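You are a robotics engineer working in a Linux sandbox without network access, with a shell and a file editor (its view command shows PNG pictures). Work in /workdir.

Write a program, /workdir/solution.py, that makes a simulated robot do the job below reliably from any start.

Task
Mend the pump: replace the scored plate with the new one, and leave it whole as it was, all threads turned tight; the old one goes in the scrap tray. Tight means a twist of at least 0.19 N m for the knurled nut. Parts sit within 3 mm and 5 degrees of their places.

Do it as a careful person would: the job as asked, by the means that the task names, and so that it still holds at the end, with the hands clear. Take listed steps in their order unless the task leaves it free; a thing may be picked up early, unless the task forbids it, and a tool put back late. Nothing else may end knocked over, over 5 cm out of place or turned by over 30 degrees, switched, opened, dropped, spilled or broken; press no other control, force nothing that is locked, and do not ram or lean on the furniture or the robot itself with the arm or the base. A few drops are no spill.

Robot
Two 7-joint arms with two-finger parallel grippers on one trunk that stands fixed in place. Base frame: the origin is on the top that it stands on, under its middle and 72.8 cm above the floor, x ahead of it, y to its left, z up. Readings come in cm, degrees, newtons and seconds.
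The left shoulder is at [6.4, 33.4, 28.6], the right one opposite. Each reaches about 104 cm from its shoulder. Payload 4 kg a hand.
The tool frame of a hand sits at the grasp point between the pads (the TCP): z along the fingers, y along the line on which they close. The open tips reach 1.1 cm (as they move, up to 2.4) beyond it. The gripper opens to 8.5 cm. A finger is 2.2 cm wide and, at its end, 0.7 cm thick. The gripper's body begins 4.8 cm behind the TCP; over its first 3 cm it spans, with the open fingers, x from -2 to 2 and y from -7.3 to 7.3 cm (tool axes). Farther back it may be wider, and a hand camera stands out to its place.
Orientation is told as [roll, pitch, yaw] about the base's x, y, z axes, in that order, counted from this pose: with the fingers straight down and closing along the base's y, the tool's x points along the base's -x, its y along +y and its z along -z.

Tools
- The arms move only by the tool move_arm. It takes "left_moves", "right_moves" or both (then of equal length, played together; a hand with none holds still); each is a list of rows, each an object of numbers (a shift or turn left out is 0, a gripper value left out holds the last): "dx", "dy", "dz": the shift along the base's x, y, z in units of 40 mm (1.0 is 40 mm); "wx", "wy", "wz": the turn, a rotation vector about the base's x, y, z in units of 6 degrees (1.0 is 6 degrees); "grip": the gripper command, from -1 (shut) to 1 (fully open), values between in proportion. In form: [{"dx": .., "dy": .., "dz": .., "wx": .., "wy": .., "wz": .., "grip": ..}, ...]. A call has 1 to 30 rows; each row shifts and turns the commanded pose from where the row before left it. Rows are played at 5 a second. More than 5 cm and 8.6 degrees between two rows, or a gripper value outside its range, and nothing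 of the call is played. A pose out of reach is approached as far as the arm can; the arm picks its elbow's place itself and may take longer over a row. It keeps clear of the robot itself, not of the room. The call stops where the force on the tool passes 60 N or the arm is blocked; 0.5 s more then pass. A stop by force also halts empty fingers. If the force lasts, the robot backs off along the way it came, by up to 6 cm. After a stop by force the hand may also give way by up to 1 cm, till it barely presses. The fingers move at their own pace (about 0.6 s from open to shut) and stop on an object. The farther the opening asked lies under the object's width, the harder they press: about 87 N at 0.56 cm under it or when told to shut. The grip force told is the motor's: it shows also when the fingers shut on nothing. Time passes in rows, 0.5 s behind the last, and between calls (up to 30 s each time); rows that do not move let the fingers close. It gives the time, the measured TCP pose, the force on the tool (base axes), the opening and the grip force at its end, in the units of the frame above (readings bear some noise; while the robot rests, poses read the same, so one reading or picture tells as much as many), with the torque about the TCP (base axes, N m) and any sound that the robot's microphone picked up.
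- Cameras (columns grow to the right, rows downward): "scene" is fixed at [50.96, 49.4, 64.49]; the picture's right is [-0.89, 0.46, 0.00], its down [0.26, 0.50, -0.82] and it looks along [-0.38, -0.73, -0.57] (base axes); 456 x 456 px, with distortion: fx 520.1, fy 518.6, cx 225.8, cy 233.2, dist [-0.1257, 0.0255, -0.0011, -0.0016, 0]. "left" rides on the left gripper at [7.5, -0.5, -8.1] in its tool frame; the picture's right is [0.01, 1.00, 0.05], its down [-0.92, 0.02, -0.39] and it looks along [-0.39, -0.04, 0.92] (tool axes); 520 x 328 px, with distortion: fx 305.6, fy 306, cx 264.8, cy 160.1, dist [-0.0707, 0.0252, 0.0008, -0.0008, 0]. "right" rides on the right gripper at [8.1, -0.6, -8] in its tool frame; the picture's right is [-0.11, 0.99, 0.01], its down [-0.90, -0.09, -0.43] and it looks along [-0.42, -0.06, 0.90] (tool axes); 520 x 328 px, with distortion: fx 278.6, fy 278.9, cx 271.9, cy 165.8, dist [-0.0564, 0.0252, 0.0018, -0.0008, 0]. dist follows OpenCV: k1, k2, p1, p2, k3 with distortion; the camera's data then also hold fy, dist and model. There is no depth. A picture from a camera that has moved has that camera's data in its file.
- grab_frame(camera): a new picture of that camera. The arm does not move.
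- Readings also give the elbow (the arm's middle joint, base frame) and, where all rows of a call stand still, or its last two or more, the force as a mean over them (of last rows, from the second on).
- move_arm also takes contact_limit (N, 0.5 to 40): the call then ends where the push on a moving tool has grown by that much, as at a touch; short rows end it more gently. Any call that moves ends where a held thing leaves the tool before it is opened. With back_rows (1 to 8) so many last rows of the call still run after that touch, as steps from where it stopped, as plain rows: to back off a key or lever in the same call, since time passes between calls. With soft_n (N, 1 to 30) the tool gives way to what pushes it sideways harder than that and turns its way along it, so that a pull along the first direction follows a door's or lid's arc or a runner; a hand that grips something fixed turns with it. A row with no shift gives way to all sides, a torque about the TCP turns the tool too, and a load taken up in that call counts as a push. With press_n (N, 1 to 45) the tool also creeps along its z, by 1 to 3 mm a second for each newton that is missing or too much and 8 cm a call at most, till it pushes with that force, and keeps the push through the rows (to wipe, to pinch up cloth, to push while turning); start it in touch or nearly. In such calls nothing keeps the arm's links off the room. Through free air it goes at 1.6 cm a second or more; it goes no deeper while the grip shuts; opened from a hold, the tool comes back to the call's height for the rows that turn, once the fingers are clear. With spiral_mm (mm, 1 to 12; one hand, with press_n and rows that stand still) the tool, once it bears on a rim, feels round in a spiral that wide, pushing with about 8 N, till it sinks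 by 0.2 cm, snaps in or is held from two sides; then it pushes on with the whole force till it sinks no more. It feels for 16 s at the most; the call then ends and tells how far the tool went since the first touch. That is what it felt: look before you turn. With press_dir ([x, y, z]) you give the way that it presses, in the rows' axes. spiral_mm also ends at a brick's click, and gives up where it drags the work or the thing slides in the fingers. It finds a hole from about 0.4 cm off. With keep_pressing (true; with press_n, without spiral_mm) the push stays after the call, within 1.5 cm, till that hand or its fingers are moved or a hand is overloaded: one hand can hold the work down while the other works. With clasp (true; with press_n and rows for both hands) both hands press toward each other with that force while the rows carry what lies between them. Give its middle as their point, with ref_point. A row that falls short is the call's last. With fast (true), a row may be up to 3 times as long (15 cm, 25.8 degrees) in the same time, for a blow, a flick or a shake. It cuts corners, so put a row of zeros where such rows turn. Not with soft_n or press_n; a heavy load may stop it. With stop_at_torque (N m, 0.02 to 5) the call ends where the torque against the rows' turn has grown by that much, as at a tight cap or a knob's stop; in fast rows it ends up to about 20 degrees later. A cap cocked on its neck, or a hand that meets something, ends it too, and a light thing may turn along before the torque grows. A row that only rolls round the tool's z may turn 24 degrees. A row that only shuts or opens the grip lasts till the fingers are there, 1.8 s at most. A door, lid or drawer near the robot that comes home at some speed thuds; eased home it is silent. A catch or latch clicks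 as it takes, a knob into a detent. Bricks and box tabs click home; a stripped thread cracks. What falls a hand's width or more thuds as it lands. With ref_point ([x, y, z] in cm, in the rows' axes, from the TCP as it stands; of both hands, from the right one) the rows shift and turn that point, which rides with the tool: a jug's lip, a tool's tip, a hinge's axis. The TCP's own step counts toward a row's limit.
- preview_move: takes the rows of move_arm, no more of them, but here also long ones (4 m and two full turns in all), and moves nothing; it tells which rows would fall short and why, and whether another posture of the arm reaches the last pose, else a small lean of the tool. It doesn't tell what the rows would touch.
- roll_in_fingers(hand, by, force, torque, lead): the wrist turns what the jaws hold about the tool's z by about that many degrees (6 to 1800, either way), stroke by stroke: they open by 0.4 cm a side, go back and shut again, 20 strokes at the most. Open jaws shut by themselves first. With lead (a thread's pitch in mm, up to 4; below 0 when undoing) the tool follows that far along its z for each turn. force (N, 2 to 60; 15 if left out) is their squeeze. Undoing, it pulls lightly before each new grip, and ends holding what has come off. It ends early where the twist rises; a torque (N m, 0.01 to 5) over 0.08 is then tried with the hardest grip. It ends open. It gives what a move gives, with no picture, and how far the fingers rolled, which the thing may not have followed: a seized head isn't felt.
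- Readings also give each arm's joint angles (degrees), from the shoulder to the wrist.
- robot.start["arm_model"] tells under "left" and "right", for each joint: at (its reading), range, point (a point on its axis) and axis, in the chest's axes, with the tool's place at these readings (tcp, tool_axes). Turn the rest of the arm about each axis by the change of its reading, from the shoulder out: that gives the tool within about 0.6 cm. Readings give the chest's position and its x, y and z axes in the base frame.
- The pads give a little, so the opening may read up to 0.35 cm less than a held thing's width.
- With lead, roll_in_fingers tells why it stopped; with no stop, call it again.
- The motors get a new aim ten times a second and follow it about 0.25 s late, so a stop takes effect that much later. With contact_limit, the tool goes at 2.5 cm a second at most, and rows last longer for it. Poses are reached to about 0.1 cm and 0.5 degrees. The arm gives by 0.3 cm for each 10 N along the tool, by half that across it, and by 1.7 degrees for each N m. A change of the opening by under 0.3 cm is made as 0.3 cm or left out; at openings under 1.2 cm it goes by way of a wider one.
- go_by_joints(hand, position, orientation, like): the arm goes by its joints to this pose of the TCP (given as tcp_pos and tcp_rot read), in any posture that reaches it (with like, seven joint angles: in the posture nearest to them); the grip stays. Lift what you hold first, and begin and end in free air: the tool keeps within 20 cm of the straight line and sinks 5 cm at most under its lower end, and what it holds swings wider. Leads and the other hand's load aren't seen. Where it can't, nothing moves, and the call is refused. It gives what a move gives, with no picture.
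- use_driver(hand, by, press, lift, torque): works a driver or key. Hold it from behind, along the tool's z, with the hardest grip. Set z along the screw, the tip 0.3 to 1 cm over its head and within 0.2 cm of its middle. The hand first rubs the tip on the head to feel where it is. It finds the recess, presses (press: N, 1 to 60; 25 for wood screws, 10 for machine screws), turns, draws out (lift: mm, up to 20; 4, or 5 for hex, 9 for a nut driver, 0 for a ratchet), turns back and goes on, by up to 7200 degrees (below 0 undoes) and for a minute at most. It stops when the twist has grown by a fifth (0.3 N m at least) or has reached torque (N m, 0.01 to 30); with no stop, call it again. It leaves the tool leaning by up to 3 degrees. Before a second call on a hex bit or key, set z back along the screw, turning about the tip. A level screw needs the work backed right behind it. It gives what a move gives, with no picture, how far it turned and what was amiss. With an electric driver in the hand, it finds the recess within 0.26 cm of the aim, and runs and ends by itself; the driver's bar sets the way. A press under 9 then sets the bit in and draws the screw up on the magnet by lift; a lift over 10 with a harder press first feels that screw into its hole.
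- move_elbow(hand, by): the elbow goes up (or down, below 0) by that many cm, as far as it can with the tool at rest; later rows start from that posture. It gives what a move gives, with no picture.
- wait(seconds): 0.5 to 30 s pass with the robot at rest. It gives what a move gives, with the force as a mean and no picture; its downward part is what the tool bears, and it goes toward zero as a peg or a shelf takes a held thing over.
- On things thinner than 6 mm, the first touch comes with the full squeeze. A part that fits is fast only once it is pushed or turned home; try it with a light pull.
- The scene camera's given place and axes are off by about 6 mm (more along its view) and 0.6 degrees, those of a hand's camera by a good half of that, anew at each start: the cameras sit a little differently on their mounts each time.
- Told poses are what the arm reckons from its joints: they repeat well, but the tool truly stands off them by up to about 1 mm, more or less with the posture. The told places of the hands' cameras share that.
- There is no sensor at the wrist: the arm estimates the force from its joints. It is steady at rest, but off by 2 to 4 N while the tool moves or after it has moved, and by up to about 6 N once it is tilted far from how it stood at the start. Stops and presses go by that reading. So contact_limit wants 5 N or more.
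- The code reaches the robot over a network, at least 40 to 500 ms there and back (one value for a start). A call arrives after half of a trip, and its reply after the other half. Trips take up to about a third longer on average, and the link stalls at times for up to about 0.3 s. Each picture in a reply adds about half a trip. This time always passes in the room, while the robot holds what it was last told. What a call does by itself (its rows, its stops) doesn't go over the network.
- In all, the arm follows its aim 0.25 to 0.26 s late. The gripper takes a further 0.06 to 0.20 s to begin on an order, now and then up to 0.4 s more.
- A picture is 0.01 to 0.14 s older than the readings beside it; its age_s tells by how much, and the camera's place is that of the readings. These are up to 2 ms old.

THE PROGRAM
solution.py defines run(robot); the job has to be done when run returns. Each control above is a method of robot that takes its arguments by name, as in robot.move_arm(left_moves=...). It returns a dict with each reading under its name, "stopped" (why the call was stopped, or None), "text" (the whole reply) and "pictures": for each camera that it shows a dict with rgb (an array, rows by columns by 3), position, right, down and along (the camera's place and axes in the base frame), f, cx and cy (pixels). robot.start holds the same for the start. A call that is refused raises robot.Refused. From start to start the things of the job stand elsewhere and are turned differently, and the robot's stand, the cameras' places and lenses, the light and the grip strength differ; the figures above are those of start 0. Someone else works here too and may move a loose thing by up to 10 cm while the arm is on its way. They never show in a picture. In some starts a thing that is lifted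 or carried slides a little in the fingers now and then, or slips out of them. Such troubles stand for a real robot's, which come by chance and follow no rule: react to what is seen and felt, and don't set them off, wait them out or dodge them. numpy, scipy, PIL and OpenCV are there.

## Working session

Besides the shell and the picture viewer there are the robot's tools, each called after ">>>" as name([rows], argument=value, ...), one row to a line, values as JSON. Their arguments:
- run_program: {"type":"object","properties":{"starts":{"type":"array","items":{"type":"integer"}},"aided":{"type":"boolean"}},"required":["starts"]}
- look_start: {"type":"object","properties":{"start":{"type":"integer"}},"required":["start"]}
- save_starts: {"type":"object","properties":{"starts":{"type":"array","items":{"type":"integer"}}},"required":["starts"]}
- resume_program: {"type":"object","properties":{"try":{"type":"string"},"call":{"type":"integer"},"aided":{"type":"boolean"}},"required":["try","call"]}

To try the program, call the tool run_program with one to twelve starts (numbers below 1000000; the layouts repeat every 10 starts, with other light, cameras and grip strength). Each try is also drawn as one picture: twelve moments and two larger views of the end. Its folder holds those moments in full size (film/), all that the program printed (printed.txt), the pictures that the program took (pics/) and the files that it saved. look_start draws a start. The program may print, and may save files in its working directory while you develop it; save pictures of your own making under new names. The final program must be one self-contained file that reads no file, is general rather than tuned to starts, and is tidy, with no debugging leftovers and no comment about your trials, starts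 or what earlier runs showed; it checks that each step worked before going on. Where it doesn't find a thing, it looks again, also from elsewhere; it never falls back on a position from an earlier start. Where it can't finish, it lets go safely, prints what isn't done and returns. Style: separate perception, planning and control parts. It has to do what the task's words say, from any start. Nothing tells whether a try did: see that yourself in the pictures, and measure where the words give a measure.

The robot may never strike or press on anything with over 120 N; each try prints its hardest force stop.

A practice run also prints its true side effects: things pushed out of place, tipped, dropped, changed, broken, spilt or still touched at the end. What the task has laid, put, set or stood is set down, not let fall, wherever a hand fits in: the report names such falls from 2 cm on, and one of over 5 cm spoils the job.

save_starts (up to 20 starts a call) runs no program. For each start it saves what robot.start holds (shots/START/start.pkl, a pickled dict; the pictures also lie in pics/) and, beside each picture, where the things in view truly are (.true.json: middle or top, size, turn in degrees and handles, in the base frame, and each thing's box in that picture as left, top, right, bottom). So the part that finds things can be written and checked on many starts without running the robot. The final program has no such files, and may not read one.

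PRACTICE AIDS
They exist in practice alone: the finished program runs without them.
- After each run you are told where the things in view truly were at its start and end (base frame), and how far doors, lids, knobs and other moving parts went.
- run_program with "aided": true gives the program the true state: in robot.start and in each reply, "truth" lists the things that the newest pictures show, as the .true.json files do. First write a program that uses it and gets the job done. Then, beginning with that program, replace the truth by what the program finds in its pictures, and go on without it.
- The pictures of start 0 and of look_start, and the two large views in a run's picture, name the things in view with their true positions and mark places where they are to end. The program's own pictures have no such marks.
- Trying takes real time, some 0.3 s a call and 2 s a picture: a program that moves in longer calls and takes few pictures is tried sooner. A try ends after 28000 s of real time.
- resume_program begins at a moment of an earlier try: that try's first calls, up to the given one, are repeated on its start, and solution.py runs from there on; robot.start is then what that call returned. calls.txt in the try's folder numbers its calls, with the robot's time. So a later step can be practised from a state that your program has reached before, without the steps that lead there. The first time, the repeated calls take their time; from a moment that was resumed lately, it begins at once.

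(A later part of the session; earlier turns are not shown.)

```bash
cd /workdir; ls; ls src dev runs; cat src/p0_base.py src/p1_shapes.py
```

```text
dev
pics
runs
shots
solution.py
src
start0
dev:
P.json
__pycache__
a.png
b.png
build.py
colstat.py
dims.py
dv.py
fitdims.py
m1.png
m2.png
main.py
mont.py
ortho0.py
t1.py
t2.py
t3.py
t4.py
t5.py
t6.py
xl.py

runs:
002_start15
003_start0
004_start0
005_start0
006_start0
007_start0
008_start1
008_start10
008_start13
008_start15
008_start2
008_start4
008_start6
008_start7
008_start8
008_start9
009_start100
009_start110
009_start120
009_start130
009_start20
009_start30
009_start40
009_start50
009_start60
009_start70
009_start80
009_start90
010_start0
010_start20
010_start30
010_start40
011_start0
012_start0
012_start20
012_start30
012_start40
012_start60
012_start90
013_start0
013_start20
013_start40
013_start60
014_start0

src:
p0_base.py
p1_shapes.py
p2_see.py
p3_scene.py
"""Mend the gear pump: strip it, scrap the scored plate, and rebuild it round the new one.

The file has five parts: the shapes of the things, perception, planning, control, and the job.
Lengths are in cm and angles in degrees. A pose is a 4 x 4 matrix, in the base frame unless said
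otherwise. A grasp is the tool's pose in the frame of the thing that it holds.
"""
import itertools
from dataclasses import dataclass, replace
from functools import cached_property

import cv2
import numpy as np
from scipy import ndimage
from scipy.optimize import least_squares
from scipy.spatial.transform import Rotation


# ======================================================================================
# Geometry
# ======================================================================================

UP = np.array([0.0, 0.0, 1.0])
SQUARE = np.array([[1.0, 1.0], [-1.0, 1.0], [-1.0, -1.0], [1.0, -1.0]])
FINGERS_DOWN = np.diag([1.0, -1.0, -1.0, 1.0])  # the tool upright, its camera toward +x


def shift(x=0.0, y=0.0, z=0.0):
    """A translation; arrays give a stack of them."""
    offset = np.stack(np.broadcast_arrays(x, y, z), -1)
    pose = np.tile(np.eye(4), offset.shape[:-1] + (1, 1))
    pose[..., :3, 3] = offset
    return pose


def turn(x=0.0, y=0.0, z=0.0):
    """The rotation with this rotation vector; arrays give a stack of them."""
    vector = np.stack(np.broadcast_arrays(x, y, z), -1)
    pose = np.tile(np.eye(4), vector.shape[:-1] + (1, 1))
    matrices = Rotation.from_rotvec(vector.reshape(-1, 3), degrees=True).as_matrix()
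    pose[..., :3, :3] = matrices.reshape(vector.shape[:-1] + (3, 3))
    return pose


def frame(axes, origin):
    pose = shift(*origin)
    pose[:3, :3] = axes
    return pose


def inverse(pose):
    return np.linalg.inv(pose)


def apply(pose, points):
    """The points as the pose, or each of a stack of poses, places them."""
    return points @ np.swapaxes(pose[..., :3, :3], -1, -2) + pose[..., None, :3, 3]


def nudged(pose, change):
    """The pose shifted and turned by six values in its own axes."""
    return pose @ shift(*change[:3]) @ turn(*change[3:6])


def rotation_between(start, end):
    return Rotation.from_matrix(end[:3, :3] @ start[:3, :3].T).as_rotvec(degrees=True)


def difference(start, end):
    """How far two poses lie apart, and by what angle."""
    return length(end[:3, 3] - start[:3, 3]), length(rotation_between(start, end))


def length(vectors):
    return np.linalg.norm(vectors, axis=-1)


def unit(vectors):
    return vectors / np.maximum(length(vectors), 1e-9)[..., None]


def direction(angles):
    return np.stack([np.cos(np.radians(angles)), np.sin(np.radians(angles))], -1)


def bearing(vectors):
    return np.degrees(np.arctan2(vectors[..., 1], vectors[..., 0]))


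def wrapped(angles):
    return (angles + 180) % 360 - 180


def heading(pose):
    """The turn about the vertical that is left when the pose is set upright."""
    return np.degrees(np.arctan2(pose[..., 1, 0] - pose[..., 0, 1], pose[..., 0, 0] + pose[..., 1, 1]))


def tilt(pose):
    return np.degrees(np.arccos(np.clip(pose[..., 2, 2], -1, 1)))


def at_height(points, z):
    return np.concatenate([points, np.broadcast_to(z, points.shape[:-1])[..., None]], -1)


def lattice(xs, ys):
    return np.stack(np.meshgrid(xs, ys, indexing="ij"), -1)


def disc_of_points(radius, step):
    """Lattice points within the radius, the nearest to the middle first."""
    ticks = np.arange(-(radius // step), radius // step + 1) * step
    points = lattice(ticks, ticks).reshape(-1, 2)
    points = points[length(points) <= radius + 1e-6]
    return points[np.argsort(length(points), kind="stable")]


# ======================================================================================
# Shapes
# ======================================================================================

@dataclass
class Prism:
    """An upright prism over a convex outline. Without a colour it is a hole."""
    outline: np.ndarray
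    low: float
    high: float
    colour: str = None
    bevel: float = 0.0  # of its upper rim
    radius: float = 0.0  # if it is a cylinder

    @cached_property
    def middle(self):
        return self.outline.mean(0)

    @cached_property
    def extent(self):
        return length(self.outline - self.middle).max()

    @cached_property
    def sides(self):
        return np.roll(self.outline, -1, 0) - self.outline

    @cached_property
    def outward(self):
        return unit(self.sides[:, ::-1] * [1, -1])

    @cached_property
    def corners(self):
        return np.vstack([at_height(self.outline, z) for z in (self.low, self.high)])

    def scaled(self, scale):
        return Prism(self.outline * scale, self.low * scale, self.high * scale,
                     self.colour, self.bevel * scale, self.radius * scale)

    def placed(self, pose):
        """The prism as an upright pose places it."""
        return replace(self, outline=apply(pose, at_height(self.outline, 0.0))[:, :2],
                       low=self.low + pose[2, 3], high=self.high + pose[2, 3])

    def contains(self, points, margin):
        x, y, z = points.T
        leeway = margin - np.clip(z - self.high + self.bevel, 0, self.bevel)
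        inside = ((z > self.low - margin) & (z < self.high + margin)
                  & ((x - self.middle[0]) ** 2 + (y - self.middle[1]) ** 2 < (self.extent + leeway) ** 2))
        if not self.radius:
            beyond = points[inside, :2] @ self.outward.T - (self.outward * self.outline).sum(1)
            inside[inside] = beyond.max(1) < leeway[inside]
        return inside

    def edges(self, spacing):
        """Points on its edges, and the way that the edge runs at each."""
        if self.radius:
            count = max(16, int(2 * np.pi * self.radius / spacing))
            outward = direction(np.arange(count) * 360 / count)
            rim, feet = self.middle + outward * self.radius, np.zeros((0, 2))
        else:
            counts = np.maximum(length(self.sides) / spacing, 2).astype(int)
            outward = np.repeat(self.outward, counts, 0)
            rim = np.vstack([corner + np.outer((np.arange(count) + 0.5) / count, side)
                             for corner, side, count in zip(self.outline, self.sides, counts)])
            feet = self.outline[(self.outward * np.roll(self.outward, 1, 0)).sum(1) < 0.7]
        rims = [at_height(rim, self.low), at_height(rim, self.high - self.bevel)]
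        if self.bevel:
            rims.append(at_height(rim - self.bevel * outward, self.high))
        uprights = self.uprights(feet, spacing)
        along = [at_height(outward[:, ::-1] * [-1, 1], 0.0)] * len(rims) + [np.tile(UP, (len(uprights), 1))]
        return np.vstack(rims + [uprights]), np.vstack(along)

    def uprights(self, feet, spacing):
        count = int((self.high - self.bevel - self.low) / spacing)
        levels = self.low + (np.arange(count) + 0.5) * spacing
        return at_height(np.repeat(feet, count, 0), np.tile(levels, len(feet)))

    def limbs(self, eye, spacing):
        """Points on the two lines that bound a cylinder as seen from the eye."""
        toward = eye[:2] - self.middle
        if not self.radius or not self.colour or length(toward) < 3 * self.radius:
            return np.zeros((0, 3))
        half = np.degrees(np.arccos(self.radius / length(toward)))
        feet = self.middle + direction(bearing(toward) + np.array([-half, half])) * self.radius
        return self.uprights(feet, spacing)


def cylinder(diameter, low, high, colour=None, x=0.0, y=0.0, bevel=0.0):
    return Prism(direction(np.arange(0, 360, 30)) * diameter / 2 + [x, y], low, high, colour, bevel, diameter / 2)


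def block(long, wide, low, high, colour, bevel=0.0):
    return Prism(SQUARE * [long / 2, wide / 2], low, high, colour, bevel)


def spokes(count, flank, low, high, colour):
    """Teeth or jaws round the z axis. The flank lists (radius, half width), from the root outward."""
    flank = np.array(flank)
    spoke = Prism(np.vstack([flank * [1, -1], flank[::-1]]), low, high, colour)
    return [spoke.placed(turn(z=360 * k / count)) for k in range(count)]


class Shape:
    """A rigid thing made of prisms, with its origin under its middle."""
    SIGHT_STEPS = np.r_[0.06, 0.12, 0.2, np.arange(0.3, 2, 0.2), np.arange(2, 14, 0.45)]

    def __init__(self, prisms):
        self.prisms = prisms
        self.solids = [prism for prism in prisms if prism.colour]
        self.colour = self.solids[0].colour
        self.corners = np.vstack([prism.corners for prism in self.solids])
        self.radius = length(self.corners[:, :2]).max()
        self.height = self.corners[:, 2].max()
        self.middle = UP * self.height / 2
        self.spacing = 0.35 if self.radius > 4 else 0.2
        self.sketches = {}

    def contains(self, points, skin=0.01):
        flat = points.reshape(-1, 3)
        near = (flat[:, 2] < self.height) & (flat[:, 2] > 0) & (length(flat[:, :2]) < self.radius)
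        if near.any():
            close = flat[near]
            inside = np.any([prism.contains(close, -skin) for prism in self.solids], 0)
            for prism in self.prisms:
                if not prism.colour:
                    inside[inside] = ~prism.contains(close[inside], skin)
            near[near] = inside
        return near.reshape(points.shape[:-1])

    def hides(self, points, eye):
        rays = points[:, None] + unit(eye - points)[:, None] * self.SIGHT_STEPS[:, None]
        return self.contains(rays).any(1)

    @cached_property
    def edges(self):
        """The prisms' edges, but for those that lie flush in a face or inside the shape."""
        points, along = map(np.vstack, zip(*[prism.edges(self.spacing) for prism in self.prisms]))
        across = np.cross(along, UP)
        filled = sum(self.contains(points + 0.02 * (side * across + up * UP), 0).astype(int)
                     for side, up in direction(np.arange(22.5, 360, 45)))
        crease = (filled % 4 > 0) | (along @ UP > 0.5)
        return points[crease], along[crease]

    def edges_from(self, eye, count=None):
        """The edges that an eye in the shape's frame sees, as pairs of close points; or a sample of them."""
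        limbs = np.vstack([prism.limbs(eye, self.spacing) for prism in self.prisms])
        points = np.vstack([self.edges[0], limbs])
        along = np.vstack([self.edges[1], np.tile(UP, (len(limbs), 1))])
        picked = np.linspace(0, len(points) - 1, count or len(points)).round().astype(int)
        picked = picked[~self.hides(points[picked], eye)]
        return np.stack([points, points + 0.02 * along], 1)[picked]

    @cached_property
    def patches(self):
        """Points on the faces that have the shape's main colour."""
        ring = at_height(direction(np.arange(0, 360, 90)) * self.spacing, 0.0)
        points = []
        for prism in self.solids:
            if prism.colour == self.colour:
                level = (prism.low + prism.high) / 2
                spots = at_height(disc_of_points(self.radius, self.radius / 4), level)
                spots = spots[prism.contains(spots, 0) & self.contains(spots[:, None] + ring).all(1), :2]
                points += [at_height(spots, prism.low), at_height(spots, prism.high)]
                if prism.radius:
                    points.append(at_height(prism.outline, level))
        return np.vstack(points)

    def patches_from(self, eye):
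        return self.patches[~self.hides(self.patches, eye)]

    def sketch_from(self, eye):
        """A few edges and patches as seen from about this direction."""
        key = tuple(np.round(6 * unit(eye - self.middle)))
        if key not in self.sketches:
            self.sketches[key] = self.edges_from(eye, 110 + 8 * len(self.prisms)), self.patches_from(eye)
        return self.sketches[key]

    @cached_property
    def hull(self):
        """A sparse set of points all round the shape, for clearance checks."""
        points = np.vstack([self.corners, self.edges[0]])
        return points[np.unique(np.round(points / 1.5), axis=0, return_index=True)[1]]


# The pump's design, at its nominal size. Its x axis runs from the drive gear to the idler.
STUD_X, AXLE_X = 5.67, 1.42
STUD_TOP, SHAFT_TOP, CASE_TOP, COVER_TOP = 8.58, 9.5, 5.55, 7.27
THREAD_PITCH, THREAD_LENGTH = 0.125, 0.87

PUMP_BASE = [
    block(17.97, 9.46, 0.12, 0.9, "green", bevel=0.29),
    block(14.05, 4.41, 0.9, 3.365, "grey", bevel=0.21),
    *[cylinder(0.92, 0.9, 1.04, "black", x, y) for x, y in SQUARE * [7.74, 3.59]],
    *[cylinder(0.75, 3.365, top, "grey", side * x, bevel=0.11)
      for x, top in ((STUD_X, STUD_TOP), (AXLE_X, 5.32)) for side in (-1, 1)],
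]
GEAR = [
    cylinder(2.17, 0, 1.42, "black"),
    cylinder(1.51, 1.42, 3.085, "grey", bevel=0.13),
    *spokes(10, [(1.03, 0.166), (1.43, 0.204), (1.665, 0.03)], 0, 1.42, "black"),
]
SHAFT = [cylinder(1.11, 3.085, 5.44, "grey", bevel=0.13)]
NUT = [cylinder(2.61, 0.54, 1.48, "brass", bevel=0.09), cylinder(1.4, 0, 0.54, "brass"), cylinder(0.88, 0, 1.48)]
COUPLING = [
    cylinder(2.44, 0.04, 2.42, "grey", bevel=0.09),
    cylinder(1.22, 0.04, 2.42),
    *spokes(3, [(0.715, 0.26), (1.12, 0.26)], 2.42, 3.04, "grey"),
]


@dataclass
class Design:
    """What a part is like, where it sits in the pump, and where the fingers take it."""
    prisms: list
    seat: np.ndarray  # its pose in the pump
    entry: float  # the level in the pump where it meets what it slides onto
    period: float  # the turn after which it looks the same
    width: float  # between the fingers
    grip_level: float = 0.08  # how far down the fingers go
    pinch: float = 0.3  # how far behind the fingertips its axis crosses the pads
    tipped: tuple = ()  # the tilts that it can rest at on its side


def plate_design(wide, thick, bore, colour, level, entry):
    holes = [cylinder(diameter, 0, thick, x=side * x)
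             for diameter, x in ((0.77, STUD_X), (bore, AXLE_X)) for side in (-1, 1)]
    return Design([block(14.0, wide, 0, thick, colour), *holes], shift(z=level), entry, 180, wide)


DESIGNS = {  # from the bottom of the stack to its top
    "scored plate": plate_design(4.65, 0.61, 0.77, "brown", 3.39, STUD_TOP),
    "new plate": plate_design(4.65, 0.61, 0.77, "brass", 3.39, STUD_TOP),
    "gear case": plate_design(4.94, 1.48, 3.42, "grey", 4.05, STUD_TOP),
    "drive gear": Design(GEAR + SHAFT, shift(-AXLE_X, 0, 4.06), CASE_TOP, 36, 1.51, 1.65, 0.7, (90, 105)),
    "idler gear": Design(GEAR, shift(AXLE_X, 0, 4.06) @ turn(z=18), CASE_TOP, 36, 1.51, 1.65, 0.7, (90, 118)),
    "seal plate": plate_design(5.22, 0.51, 1.55, "orange", 5.57, SHAFT_TOP),
    "cover": plate_design(5.5, 1.095, 1.55, "green", 6.14, SHAFT_TOP),
    "first nut": Design(NUT, shift(STUD_X, 0, COVER_TOP), STUD_TOP, 15, 2.61, 0.35, 0.6, (90, 50)),
    "second nut": Design(NUT, shift(-STUD_X, 0, COVER_TOP), STUD_TOP, 15, 2.61, 0.35, 0.6, (90, 50)),
    "coupling": Design(COUPLING, shift(-AXLE_X, 0, COVER_TOP), SHAFT_TOP, 120, 2.44, 0.5, 0.9, (90,)),
}


TRAY_HEIGHT, TRAY_WALL = 3.4, 0.3


def tray_shape(long, wide):
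    """An open box. Its walls are prisms of their own, so that a map of heights shows its inside."""
    walls = [block(span, TRAY_WALL, 0, TRAY_HEIGHT, "red").placed(turn(z=90 * k) @ shift(y=(other - TRAY_WALL) / 2))
             for k, (span, other) in enumerate([(long, wide), (wide, long)] * 2)]
    return Shape([block(long, wide, 0, TRAY_WALL, "red"), *walls])


# The robot. Its arms stand on two columns, and a pole between them leans back.
COLUMNS = {"left": np.array([6.0, 33.0]), "right": np.array([6.0, -33.0])}
SHOULDER_LEVEL, UPPER_ARM, FOREARM, WRIST_TO_TCP = 28.6, 42.08, 31.43, 30.95
FULLY_OPEN = 8.5


def fingertip(opening):
    """How far the fingertips reach beyond the TCP at this opening."""
    return 1.1 + 0.922 * (np.sqrt(5.71 ** 2 - (opening / 2 - 0.49) ** 2) - 4.3)


def finger_pieces(opening):
    """The fingers and their links as convex bodies in the tool's frame, each with eight corners."""
    inner, tip = opening / 2, fingertip(opening)
    sections = [np.array([(x, y, z) for x in (-half, half) for y in span]) for half, span, z in (
        (1.1, (inner, inner + 0.7), tip),
        (1.1, (inner, inner + 1.1), tip - 1.9),
        (1.1, (inner, inner + 2.0), tip - 3.8),
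        (1.5, (inner, inner + 3.1), tip - 5.0),
        (2.0, (0.0, 6.4 + 0.1 * opening), -5.5))]
    return [np.vstack(pair) * [1, side, 1] for pair in zip(sections, sections[1:]) for side in (1, -1)]
```

```bash
cd /workdir; cat src/p2_see.py
```

```text
# ======================================================================================
# Perception
# ======================================================================================

# Ranges of hue, saturation and brightness, with the bench's grey as white.
COLOURS = {
    "green": ((120, 190), (0.17, 1.0), (0.2, 9)),
    "red": ((-35, 15), (0.45, 1.0), (0.2, 9)),
    "orange": ((10, 34), (0.5, 1.0), (0.7, 9)),
    "brass": ((20, 62), (0.25, 1.0), (0.5, 9)),
    "brown": ((8, 45), (0.25, 1.0), (0.1, 1.5)),
    "black": ((-60, 300), (0.0, 1.0), (0.0, 0.6)),
    "grey": ((-60, 300), (0.0, 0.22), (0.35, 9)),
    "glare": ((-60, 300), (0.0, 0.25), (1.35, 9)),
}
SLANTS = 8  # classes of edge direction


def distance_to(mask):
    return cv2.distanceTransform((~mask).astype(np.uint8), cv2.DIST_L2, 5).clip(0, 1000)


def large_patches(mask, least):
    labels = ndimage.label(mask, np.ones((3, 3)))[0]
    return mask & (np.bincount(labels.ravel()) >= least)[labels]


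def slant_class(angles):
    return np.round(angles * SLANTS / 180).astype(int) % SLANTS


class View:
    """One picture with its camera. A hand's view also knows what its fingers cover."""

    def __init__(self, picture, white=None, correction=np.eye(4), tool=None, opening=0.0):
        self.picture, self.white = picture, white
        axes = np.column_stack([picture[key] for key in ("right", "down", "along")])
        self.told_pose = frame(axes, picture["position"])
        self.pose = self.told_pose @ correction
        self.clear = np.zeros(picture["rgb"].shape[:2], np.uint8)
        self.clear[3:-3, 3:-3] = 1
        if tool is not None:
            for piece in finger_pieces(opening):
                self.blot(self.clear, apply(tool, piece), 9)

    def blot(self, mask, corners, border):
        """Clear the mask where a convex body shows."""
        outline = cv2.convexHull(self.project(corners).astype(np.int32))
        cv2.fillConvexPoly(mask, outline, 0)
        cv2.polylines(mask, [outline], True, 0, border)

    @property
    def eye(self):
        return self.pose[:3, 3]

    def eye_in(self, pose):
        return (self.eye - pose[:3, 3]) @ pose[:3, :3]

    @cached_property
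    def image(self):
        return ((self.picture["rgb"] + 1.0) / self.white).astype(np.float32)

    @cached_property
    def gradients(self):
        """The three channels' gradients along the columns, and along the rows."""
        fine, coarse = (cv2.GaussianBlur(self.image, (0, 0), blur) for blur in (0.6, 6))
        return [cv2.Sobel(fine, -1, dx, 1 - dx) / (8 * coarse + 2) for dx in (1, 0)]

    @cached_property
    def grain(self):
        """The gradient below which nothing counts as an edge."""
        return max(0.012, 3.0 * np.median(length(self.gradients[0][::3, ::3])))

    @cached_property
    def colours(self):
        hue, saturation, value = cv2.split(cv2.cvtColor(cv2.blur(self.image, (3, 3)), cv2.COLOR_RGB2HSV))
        channels = (hue + 60) % 360 - 60, saturation, value
        masks = {name: np.all([(low <= c) & (c <= high) for c, (low, high) in zip(channels, ranges)], 0)
                 for name, ranges in COLOURS.items()}
        return {**masks, "brass": masks["brass"] + 0.4 * masks["glare"]}

    @cached_property
    def to_edges(self):
        """For each class of slant, every pixel's distance to the nearest edge of that class."""
        gx, gy = self.gradients
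        edges = cv2.Canny(*[(100 * g / self.grain).astype(np.int16) for g in (gx, gy)], 55, 110, L2gradient=True)
        slants = slant_class(np.degrees(np.arctan2(2 * (gx * gy).sum(2), (gx * gx - gy * gy).sum(2))) / 2)
        return np.array([distance_to((edges > 0) & (slants == k) & (self.clear > 0)) for k in range(SLANTS)])

    @cached_property
    def plain(self):
        """Where the picture is as grey and smooth as the bare bench, specks aside."""
        fine, coarse = (cv2.GaussianBlur(np.log(self.image + 0.1), (0, 0), blur) for blur in (1.3, 4.2))
        roughness = np.hypot(*(length(cv2.Sobel(fine - coarse, -1, dx, 1 - dx)) / 8 for dx in (1, 0)))
        rough = large_patches(roughness > max(0.006, 3.8 * np.percentile(roughness, 30)), 150)
        return self.colours["grey"] & ~rough

    def project(self, points, pose=None):
        pose = self.pose if pose is None else pose
        seen = (points - pose[:3, 3]) @ pose[:3, :3]
        depth = np.maximum(seen[..., 2], 1e-3)
        x, y = np.clip(seen[..., 0] / depth, -2, 2), np.clip(seen[..., 1] / depth, -2, 2)
        k1, k2, p1, p2, k3 = self.picture.get("dist", np.zeros(5))
        r2 = np.minimum(x * x + y * y, 2.5)
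        radial = 1 + r2 * (k1 + r2 * (k2 + r2 * k3))
        x, y = (x * radial + 2 * p1 * x * y + p2 * (r2 + 2 * x * x),
                y * radial + 2 * p2 * x * y + p1 * (r2 + 2 * y * y))
        return np.stack([x * self.picture["f"] + self.picture["cx"],
                         y * self.picture.get("fy", self.picture["f"]) + self.picture["cy"]], -1)

    def cells(self, points):
        """The rows and columns where points show; outside the picture, its border, which isn't clear."""
        pixels = np.clip(self.project(points) + 0.5, 0, np.array(self.clear.shape[::-1]) - 1).astype(int)
        return pixels[..., 1], pixels[..., 0]

    def sees(self, points, things=()):
        """Which points are in the picture, and behind neither the fingers nor one of the things."""
        shown = self.clear[self.cells(points)] > 0
        for thing in things:
            shown[shown] = ~thing.shape.hides(apply(inverse(thing.pose), points[shown]), self.eye_in(thing.pose))
        return shown

    def edges_of(self, shape, pose, around=()):
        """The shape's edges that show here, as pairs of close points in the shape's frame."""
        edges = shape.edges_from(self.eye_in(pose))
        return edges[self.sees(apply(pose, edges[:, 0]), around)]

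    def edge_offsets(self, pixel_pairs, reach):
        """How far beside each expected edge the likeliest edge of the picture lies; NaN where there is none."""
        if not len(pixel_pairs):
            return np.zeros(0)
        pixels, normals = pixel_pairs[:, 0], normals_of(pixel_pairs)
        steps = np.arange(-reach - 0.5, reach + 0.6, 0.5)
        at = (pixels[:, None] + normals[:, None] * steps[:, None]).astype(np.float32)
        gx, gy = (cv2.remap(gradient, at, None, cv2.INTER_CUBIC) for gradient in self.gradients)
        nx, ny = normals.T[:, :, None, None]
        across, along = length(gx * nx + gy * ny), length(gy * nx - gx * ny)
        before, here, after = across[:, :-2], across[:, 1:-1], across[:, 2:]
        peak = (here >= before) & (here > after) & (here > self.grain) & (here > 1.7 * along[:, 1:-1])
        merit = peak * np.sqrt(np.minimum(here, 8 * self.grain)) * np.exp(-(steps[1:-1] / reach) ** 2)
        best = np.arange(len(pixels)), merit.argmax(1)
        bend = np.maximum(2 * here[best] - before[best] - after[best], 1e-9)
        return np.where(peak[best], steps[1:-1][best[1]] + 0.25 * (after[best] - before[best]) / bend, np.nan)

    def colour_share(self, shape, pose, around=()):
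        """How much of the shape shows its colour here, and at how many points that was tried."""
        points = apply(pose, shape.patches_from(self.eye_in(pose)))
        matches = self.colours[shape.colour][self.cells(points[self.sees(points, around)])]
        return matches.sum(), len(matches)


def white_of(views):
    """The colour that one camera gives to the grey of the bench, which the robot stands on."""
    ahead = at_height(lattice(np.arange(8.0, 25, 2), np.arange(-45.0, 46, 2)), 0.0).reshape(-1, 3)
    pixels = np.vstack([view.picture["rgb"][view.cells(ahead[view.sees(ahead)])] for view in views]
                       + [views[0].picture["rgb"][30::60, 30::60].reshape(-1, 3)]) + 1.0
    pixels = pixels[pixels.min(1) > 0.6 * pixels.max(1)]
    return np.median(pixels / pixels.mean(1, keepdims=True), 0) * np.median(pixels.mean(1))


def normals_of(pixel_pairs):
    return unit(pixel_pairs[:, 1] - pixel_pairs[:, 0])[:, ::-1] * [1, -1]


@dataclass
class Match:
    """A pose for a shape, and the share of its edges and colour that the pictures bear out."""
    pose: np.ndarray
    support: float


def best_of(matches):
    return max(matches, key=lambda match: match.support, default=Match(np.eye(4), 0.0))


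def edge_support(hits, normals):
    """The share of edges that were found. Edges that run only one way don't make a good match."""
    weights = (normals @ direction(np.arange(0, 180, 15)).T) ** 2
    return np.sqrt(hits.sum() / (len(hits) + 12) * (hits @ weights / (weights.sum(0) + 4)).min())


def fit(shape, pose, views, spread, around=(), reach=5, pivot=None):
    """Lay the shape's edges on the pictures' edges, from as far as the reach, in pixels.

    The spread tells how far the pose may be off along and about the pivot's axes.
    """
    pivot = pose @ shift(*shape.middle) if pivot is None else pivot
    offset = inverse(pivot) @ pose
    basis = np.diag(np.array(spread, float))[np.array(spread) > 0]
    state = np.zeros(len(basis))

    def posed(values):
        return nudged(pivot, values @ basis) @ offset

    for reaches in ((reach, 0.7 * reach, 3), (2, 1.5)):
        edges = [view.edges_of(shape, posed(state), around) for view in views]
        for span in reaches:
            trials = [posed(values) for values in (state, *(state + 0.01 * np.eye(len(basis))))]
            pixels = [view.project(apply(np.array(trials)[:, None], e)) for view, e in zip(views, edges)]
            gaps = np.concatenate([view.edge_offsets(p[0], span) for view, p in zip(views, pixels)])
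            pixels = np.concatenate(pixels, 1)
            slopes = 100 * np.einsum("knd,nd->nk", pixels[1:, :, 0] - pixels[0, :, 0], normals_of(pixels[0]))
            found, gaps = np.isfinite(gaps), np.nan_to_num(gaps)
            step = np.zeros(len(basis))
            for width in (1.0, 0.6, 0.4, 0.4):
                weighted = slopes.T * found / (1 + ((gaps - slopes @ step) / (width * span)) ** 2) ** 2
                step = np.linalg.solve(weighted @ slopes + span ** 2 * np.eye(len(basis)),
                                       weighted @ gaps - span ** 2 * state)
            state = state + step
    borne_out = edge_support(found * np.exp(-((gaps - slopes @ step) / 1.2) ** 2), normals_of(pixels[0]))
    coloured, tried = np.sum([view.colour_share(shape, posed(state), around) for view in views], 0)
    return Match(posed(state), borne_out * min(1.0, 0.4 + 1.2 * (coloured + 0.5) / (tried + 1)))


def search(shape, view, places, attitudes, step, count=4):
    """The likeliest poses of a shape in a view, of all the attitudes at all the places."""
    pixels_per_cm = view.picture["f"] / length(places - view.eye)
    middles = view.cells(places + UP * min(shape.height, shape.radius) / 2)
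    near = (0.5 * shape.radius + step) * pixels_per_cm
    to_colour = distance_to(view.colours[shape.colour] > 0)
    places = places[(view.clear[middles] > 0) & (to_colour[middles] < near) & (view.to_edges.min(0)[middles] < near)]
    tiles = np.floor(places / [8, 8, 3])
    found = []
    for tile in np.unique(tiles, axis=0):
        group = places[(tiles == tile).all(1)]
        centre = group.mean(0)
        blur = max(1.5, 0.8 * step * view.picture["f"] / length(centre - view.eye))
        for attitude in attitudes:
            eye = view.eye_in(shift(*centre) @ attitude)
            edges, patches = shape.sketch_from(eye)
            slants = slant_class(bearing(normals_of(view.project(apply(attitude, edges) + centre))))
            cells = view.cells(apply(attitude, edges[:, 0]) + group[:, None])
            alike, across = (np.exp(-(view.to_edges[((slants + k) % SLANTS, *cells)] / blur) ** 2)
                             for k in (0, SLANTS // 2))
            scores = np.where(view.clear[cells], alike - 0.5 * across, 0.1).mean(1)
            coloured = view.colours[shape.colour][view.cells(apply(attitude, patches) + group[:, None])]
            scores *= 0.3 + coloured.sum(1) / (len(patches) + 1)
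            found.append((scores.max(), shift(*group[scores.argmax()]) @ attitude))
    poses = []
    for _, pose in sorted(found, key=lambda item: -item[0]):
        if len(poses) < count and all(np.any(np.array(difference(pose, other)) > (2, 35)) for other in poses):
            poses.append(pose)
    return poses
```

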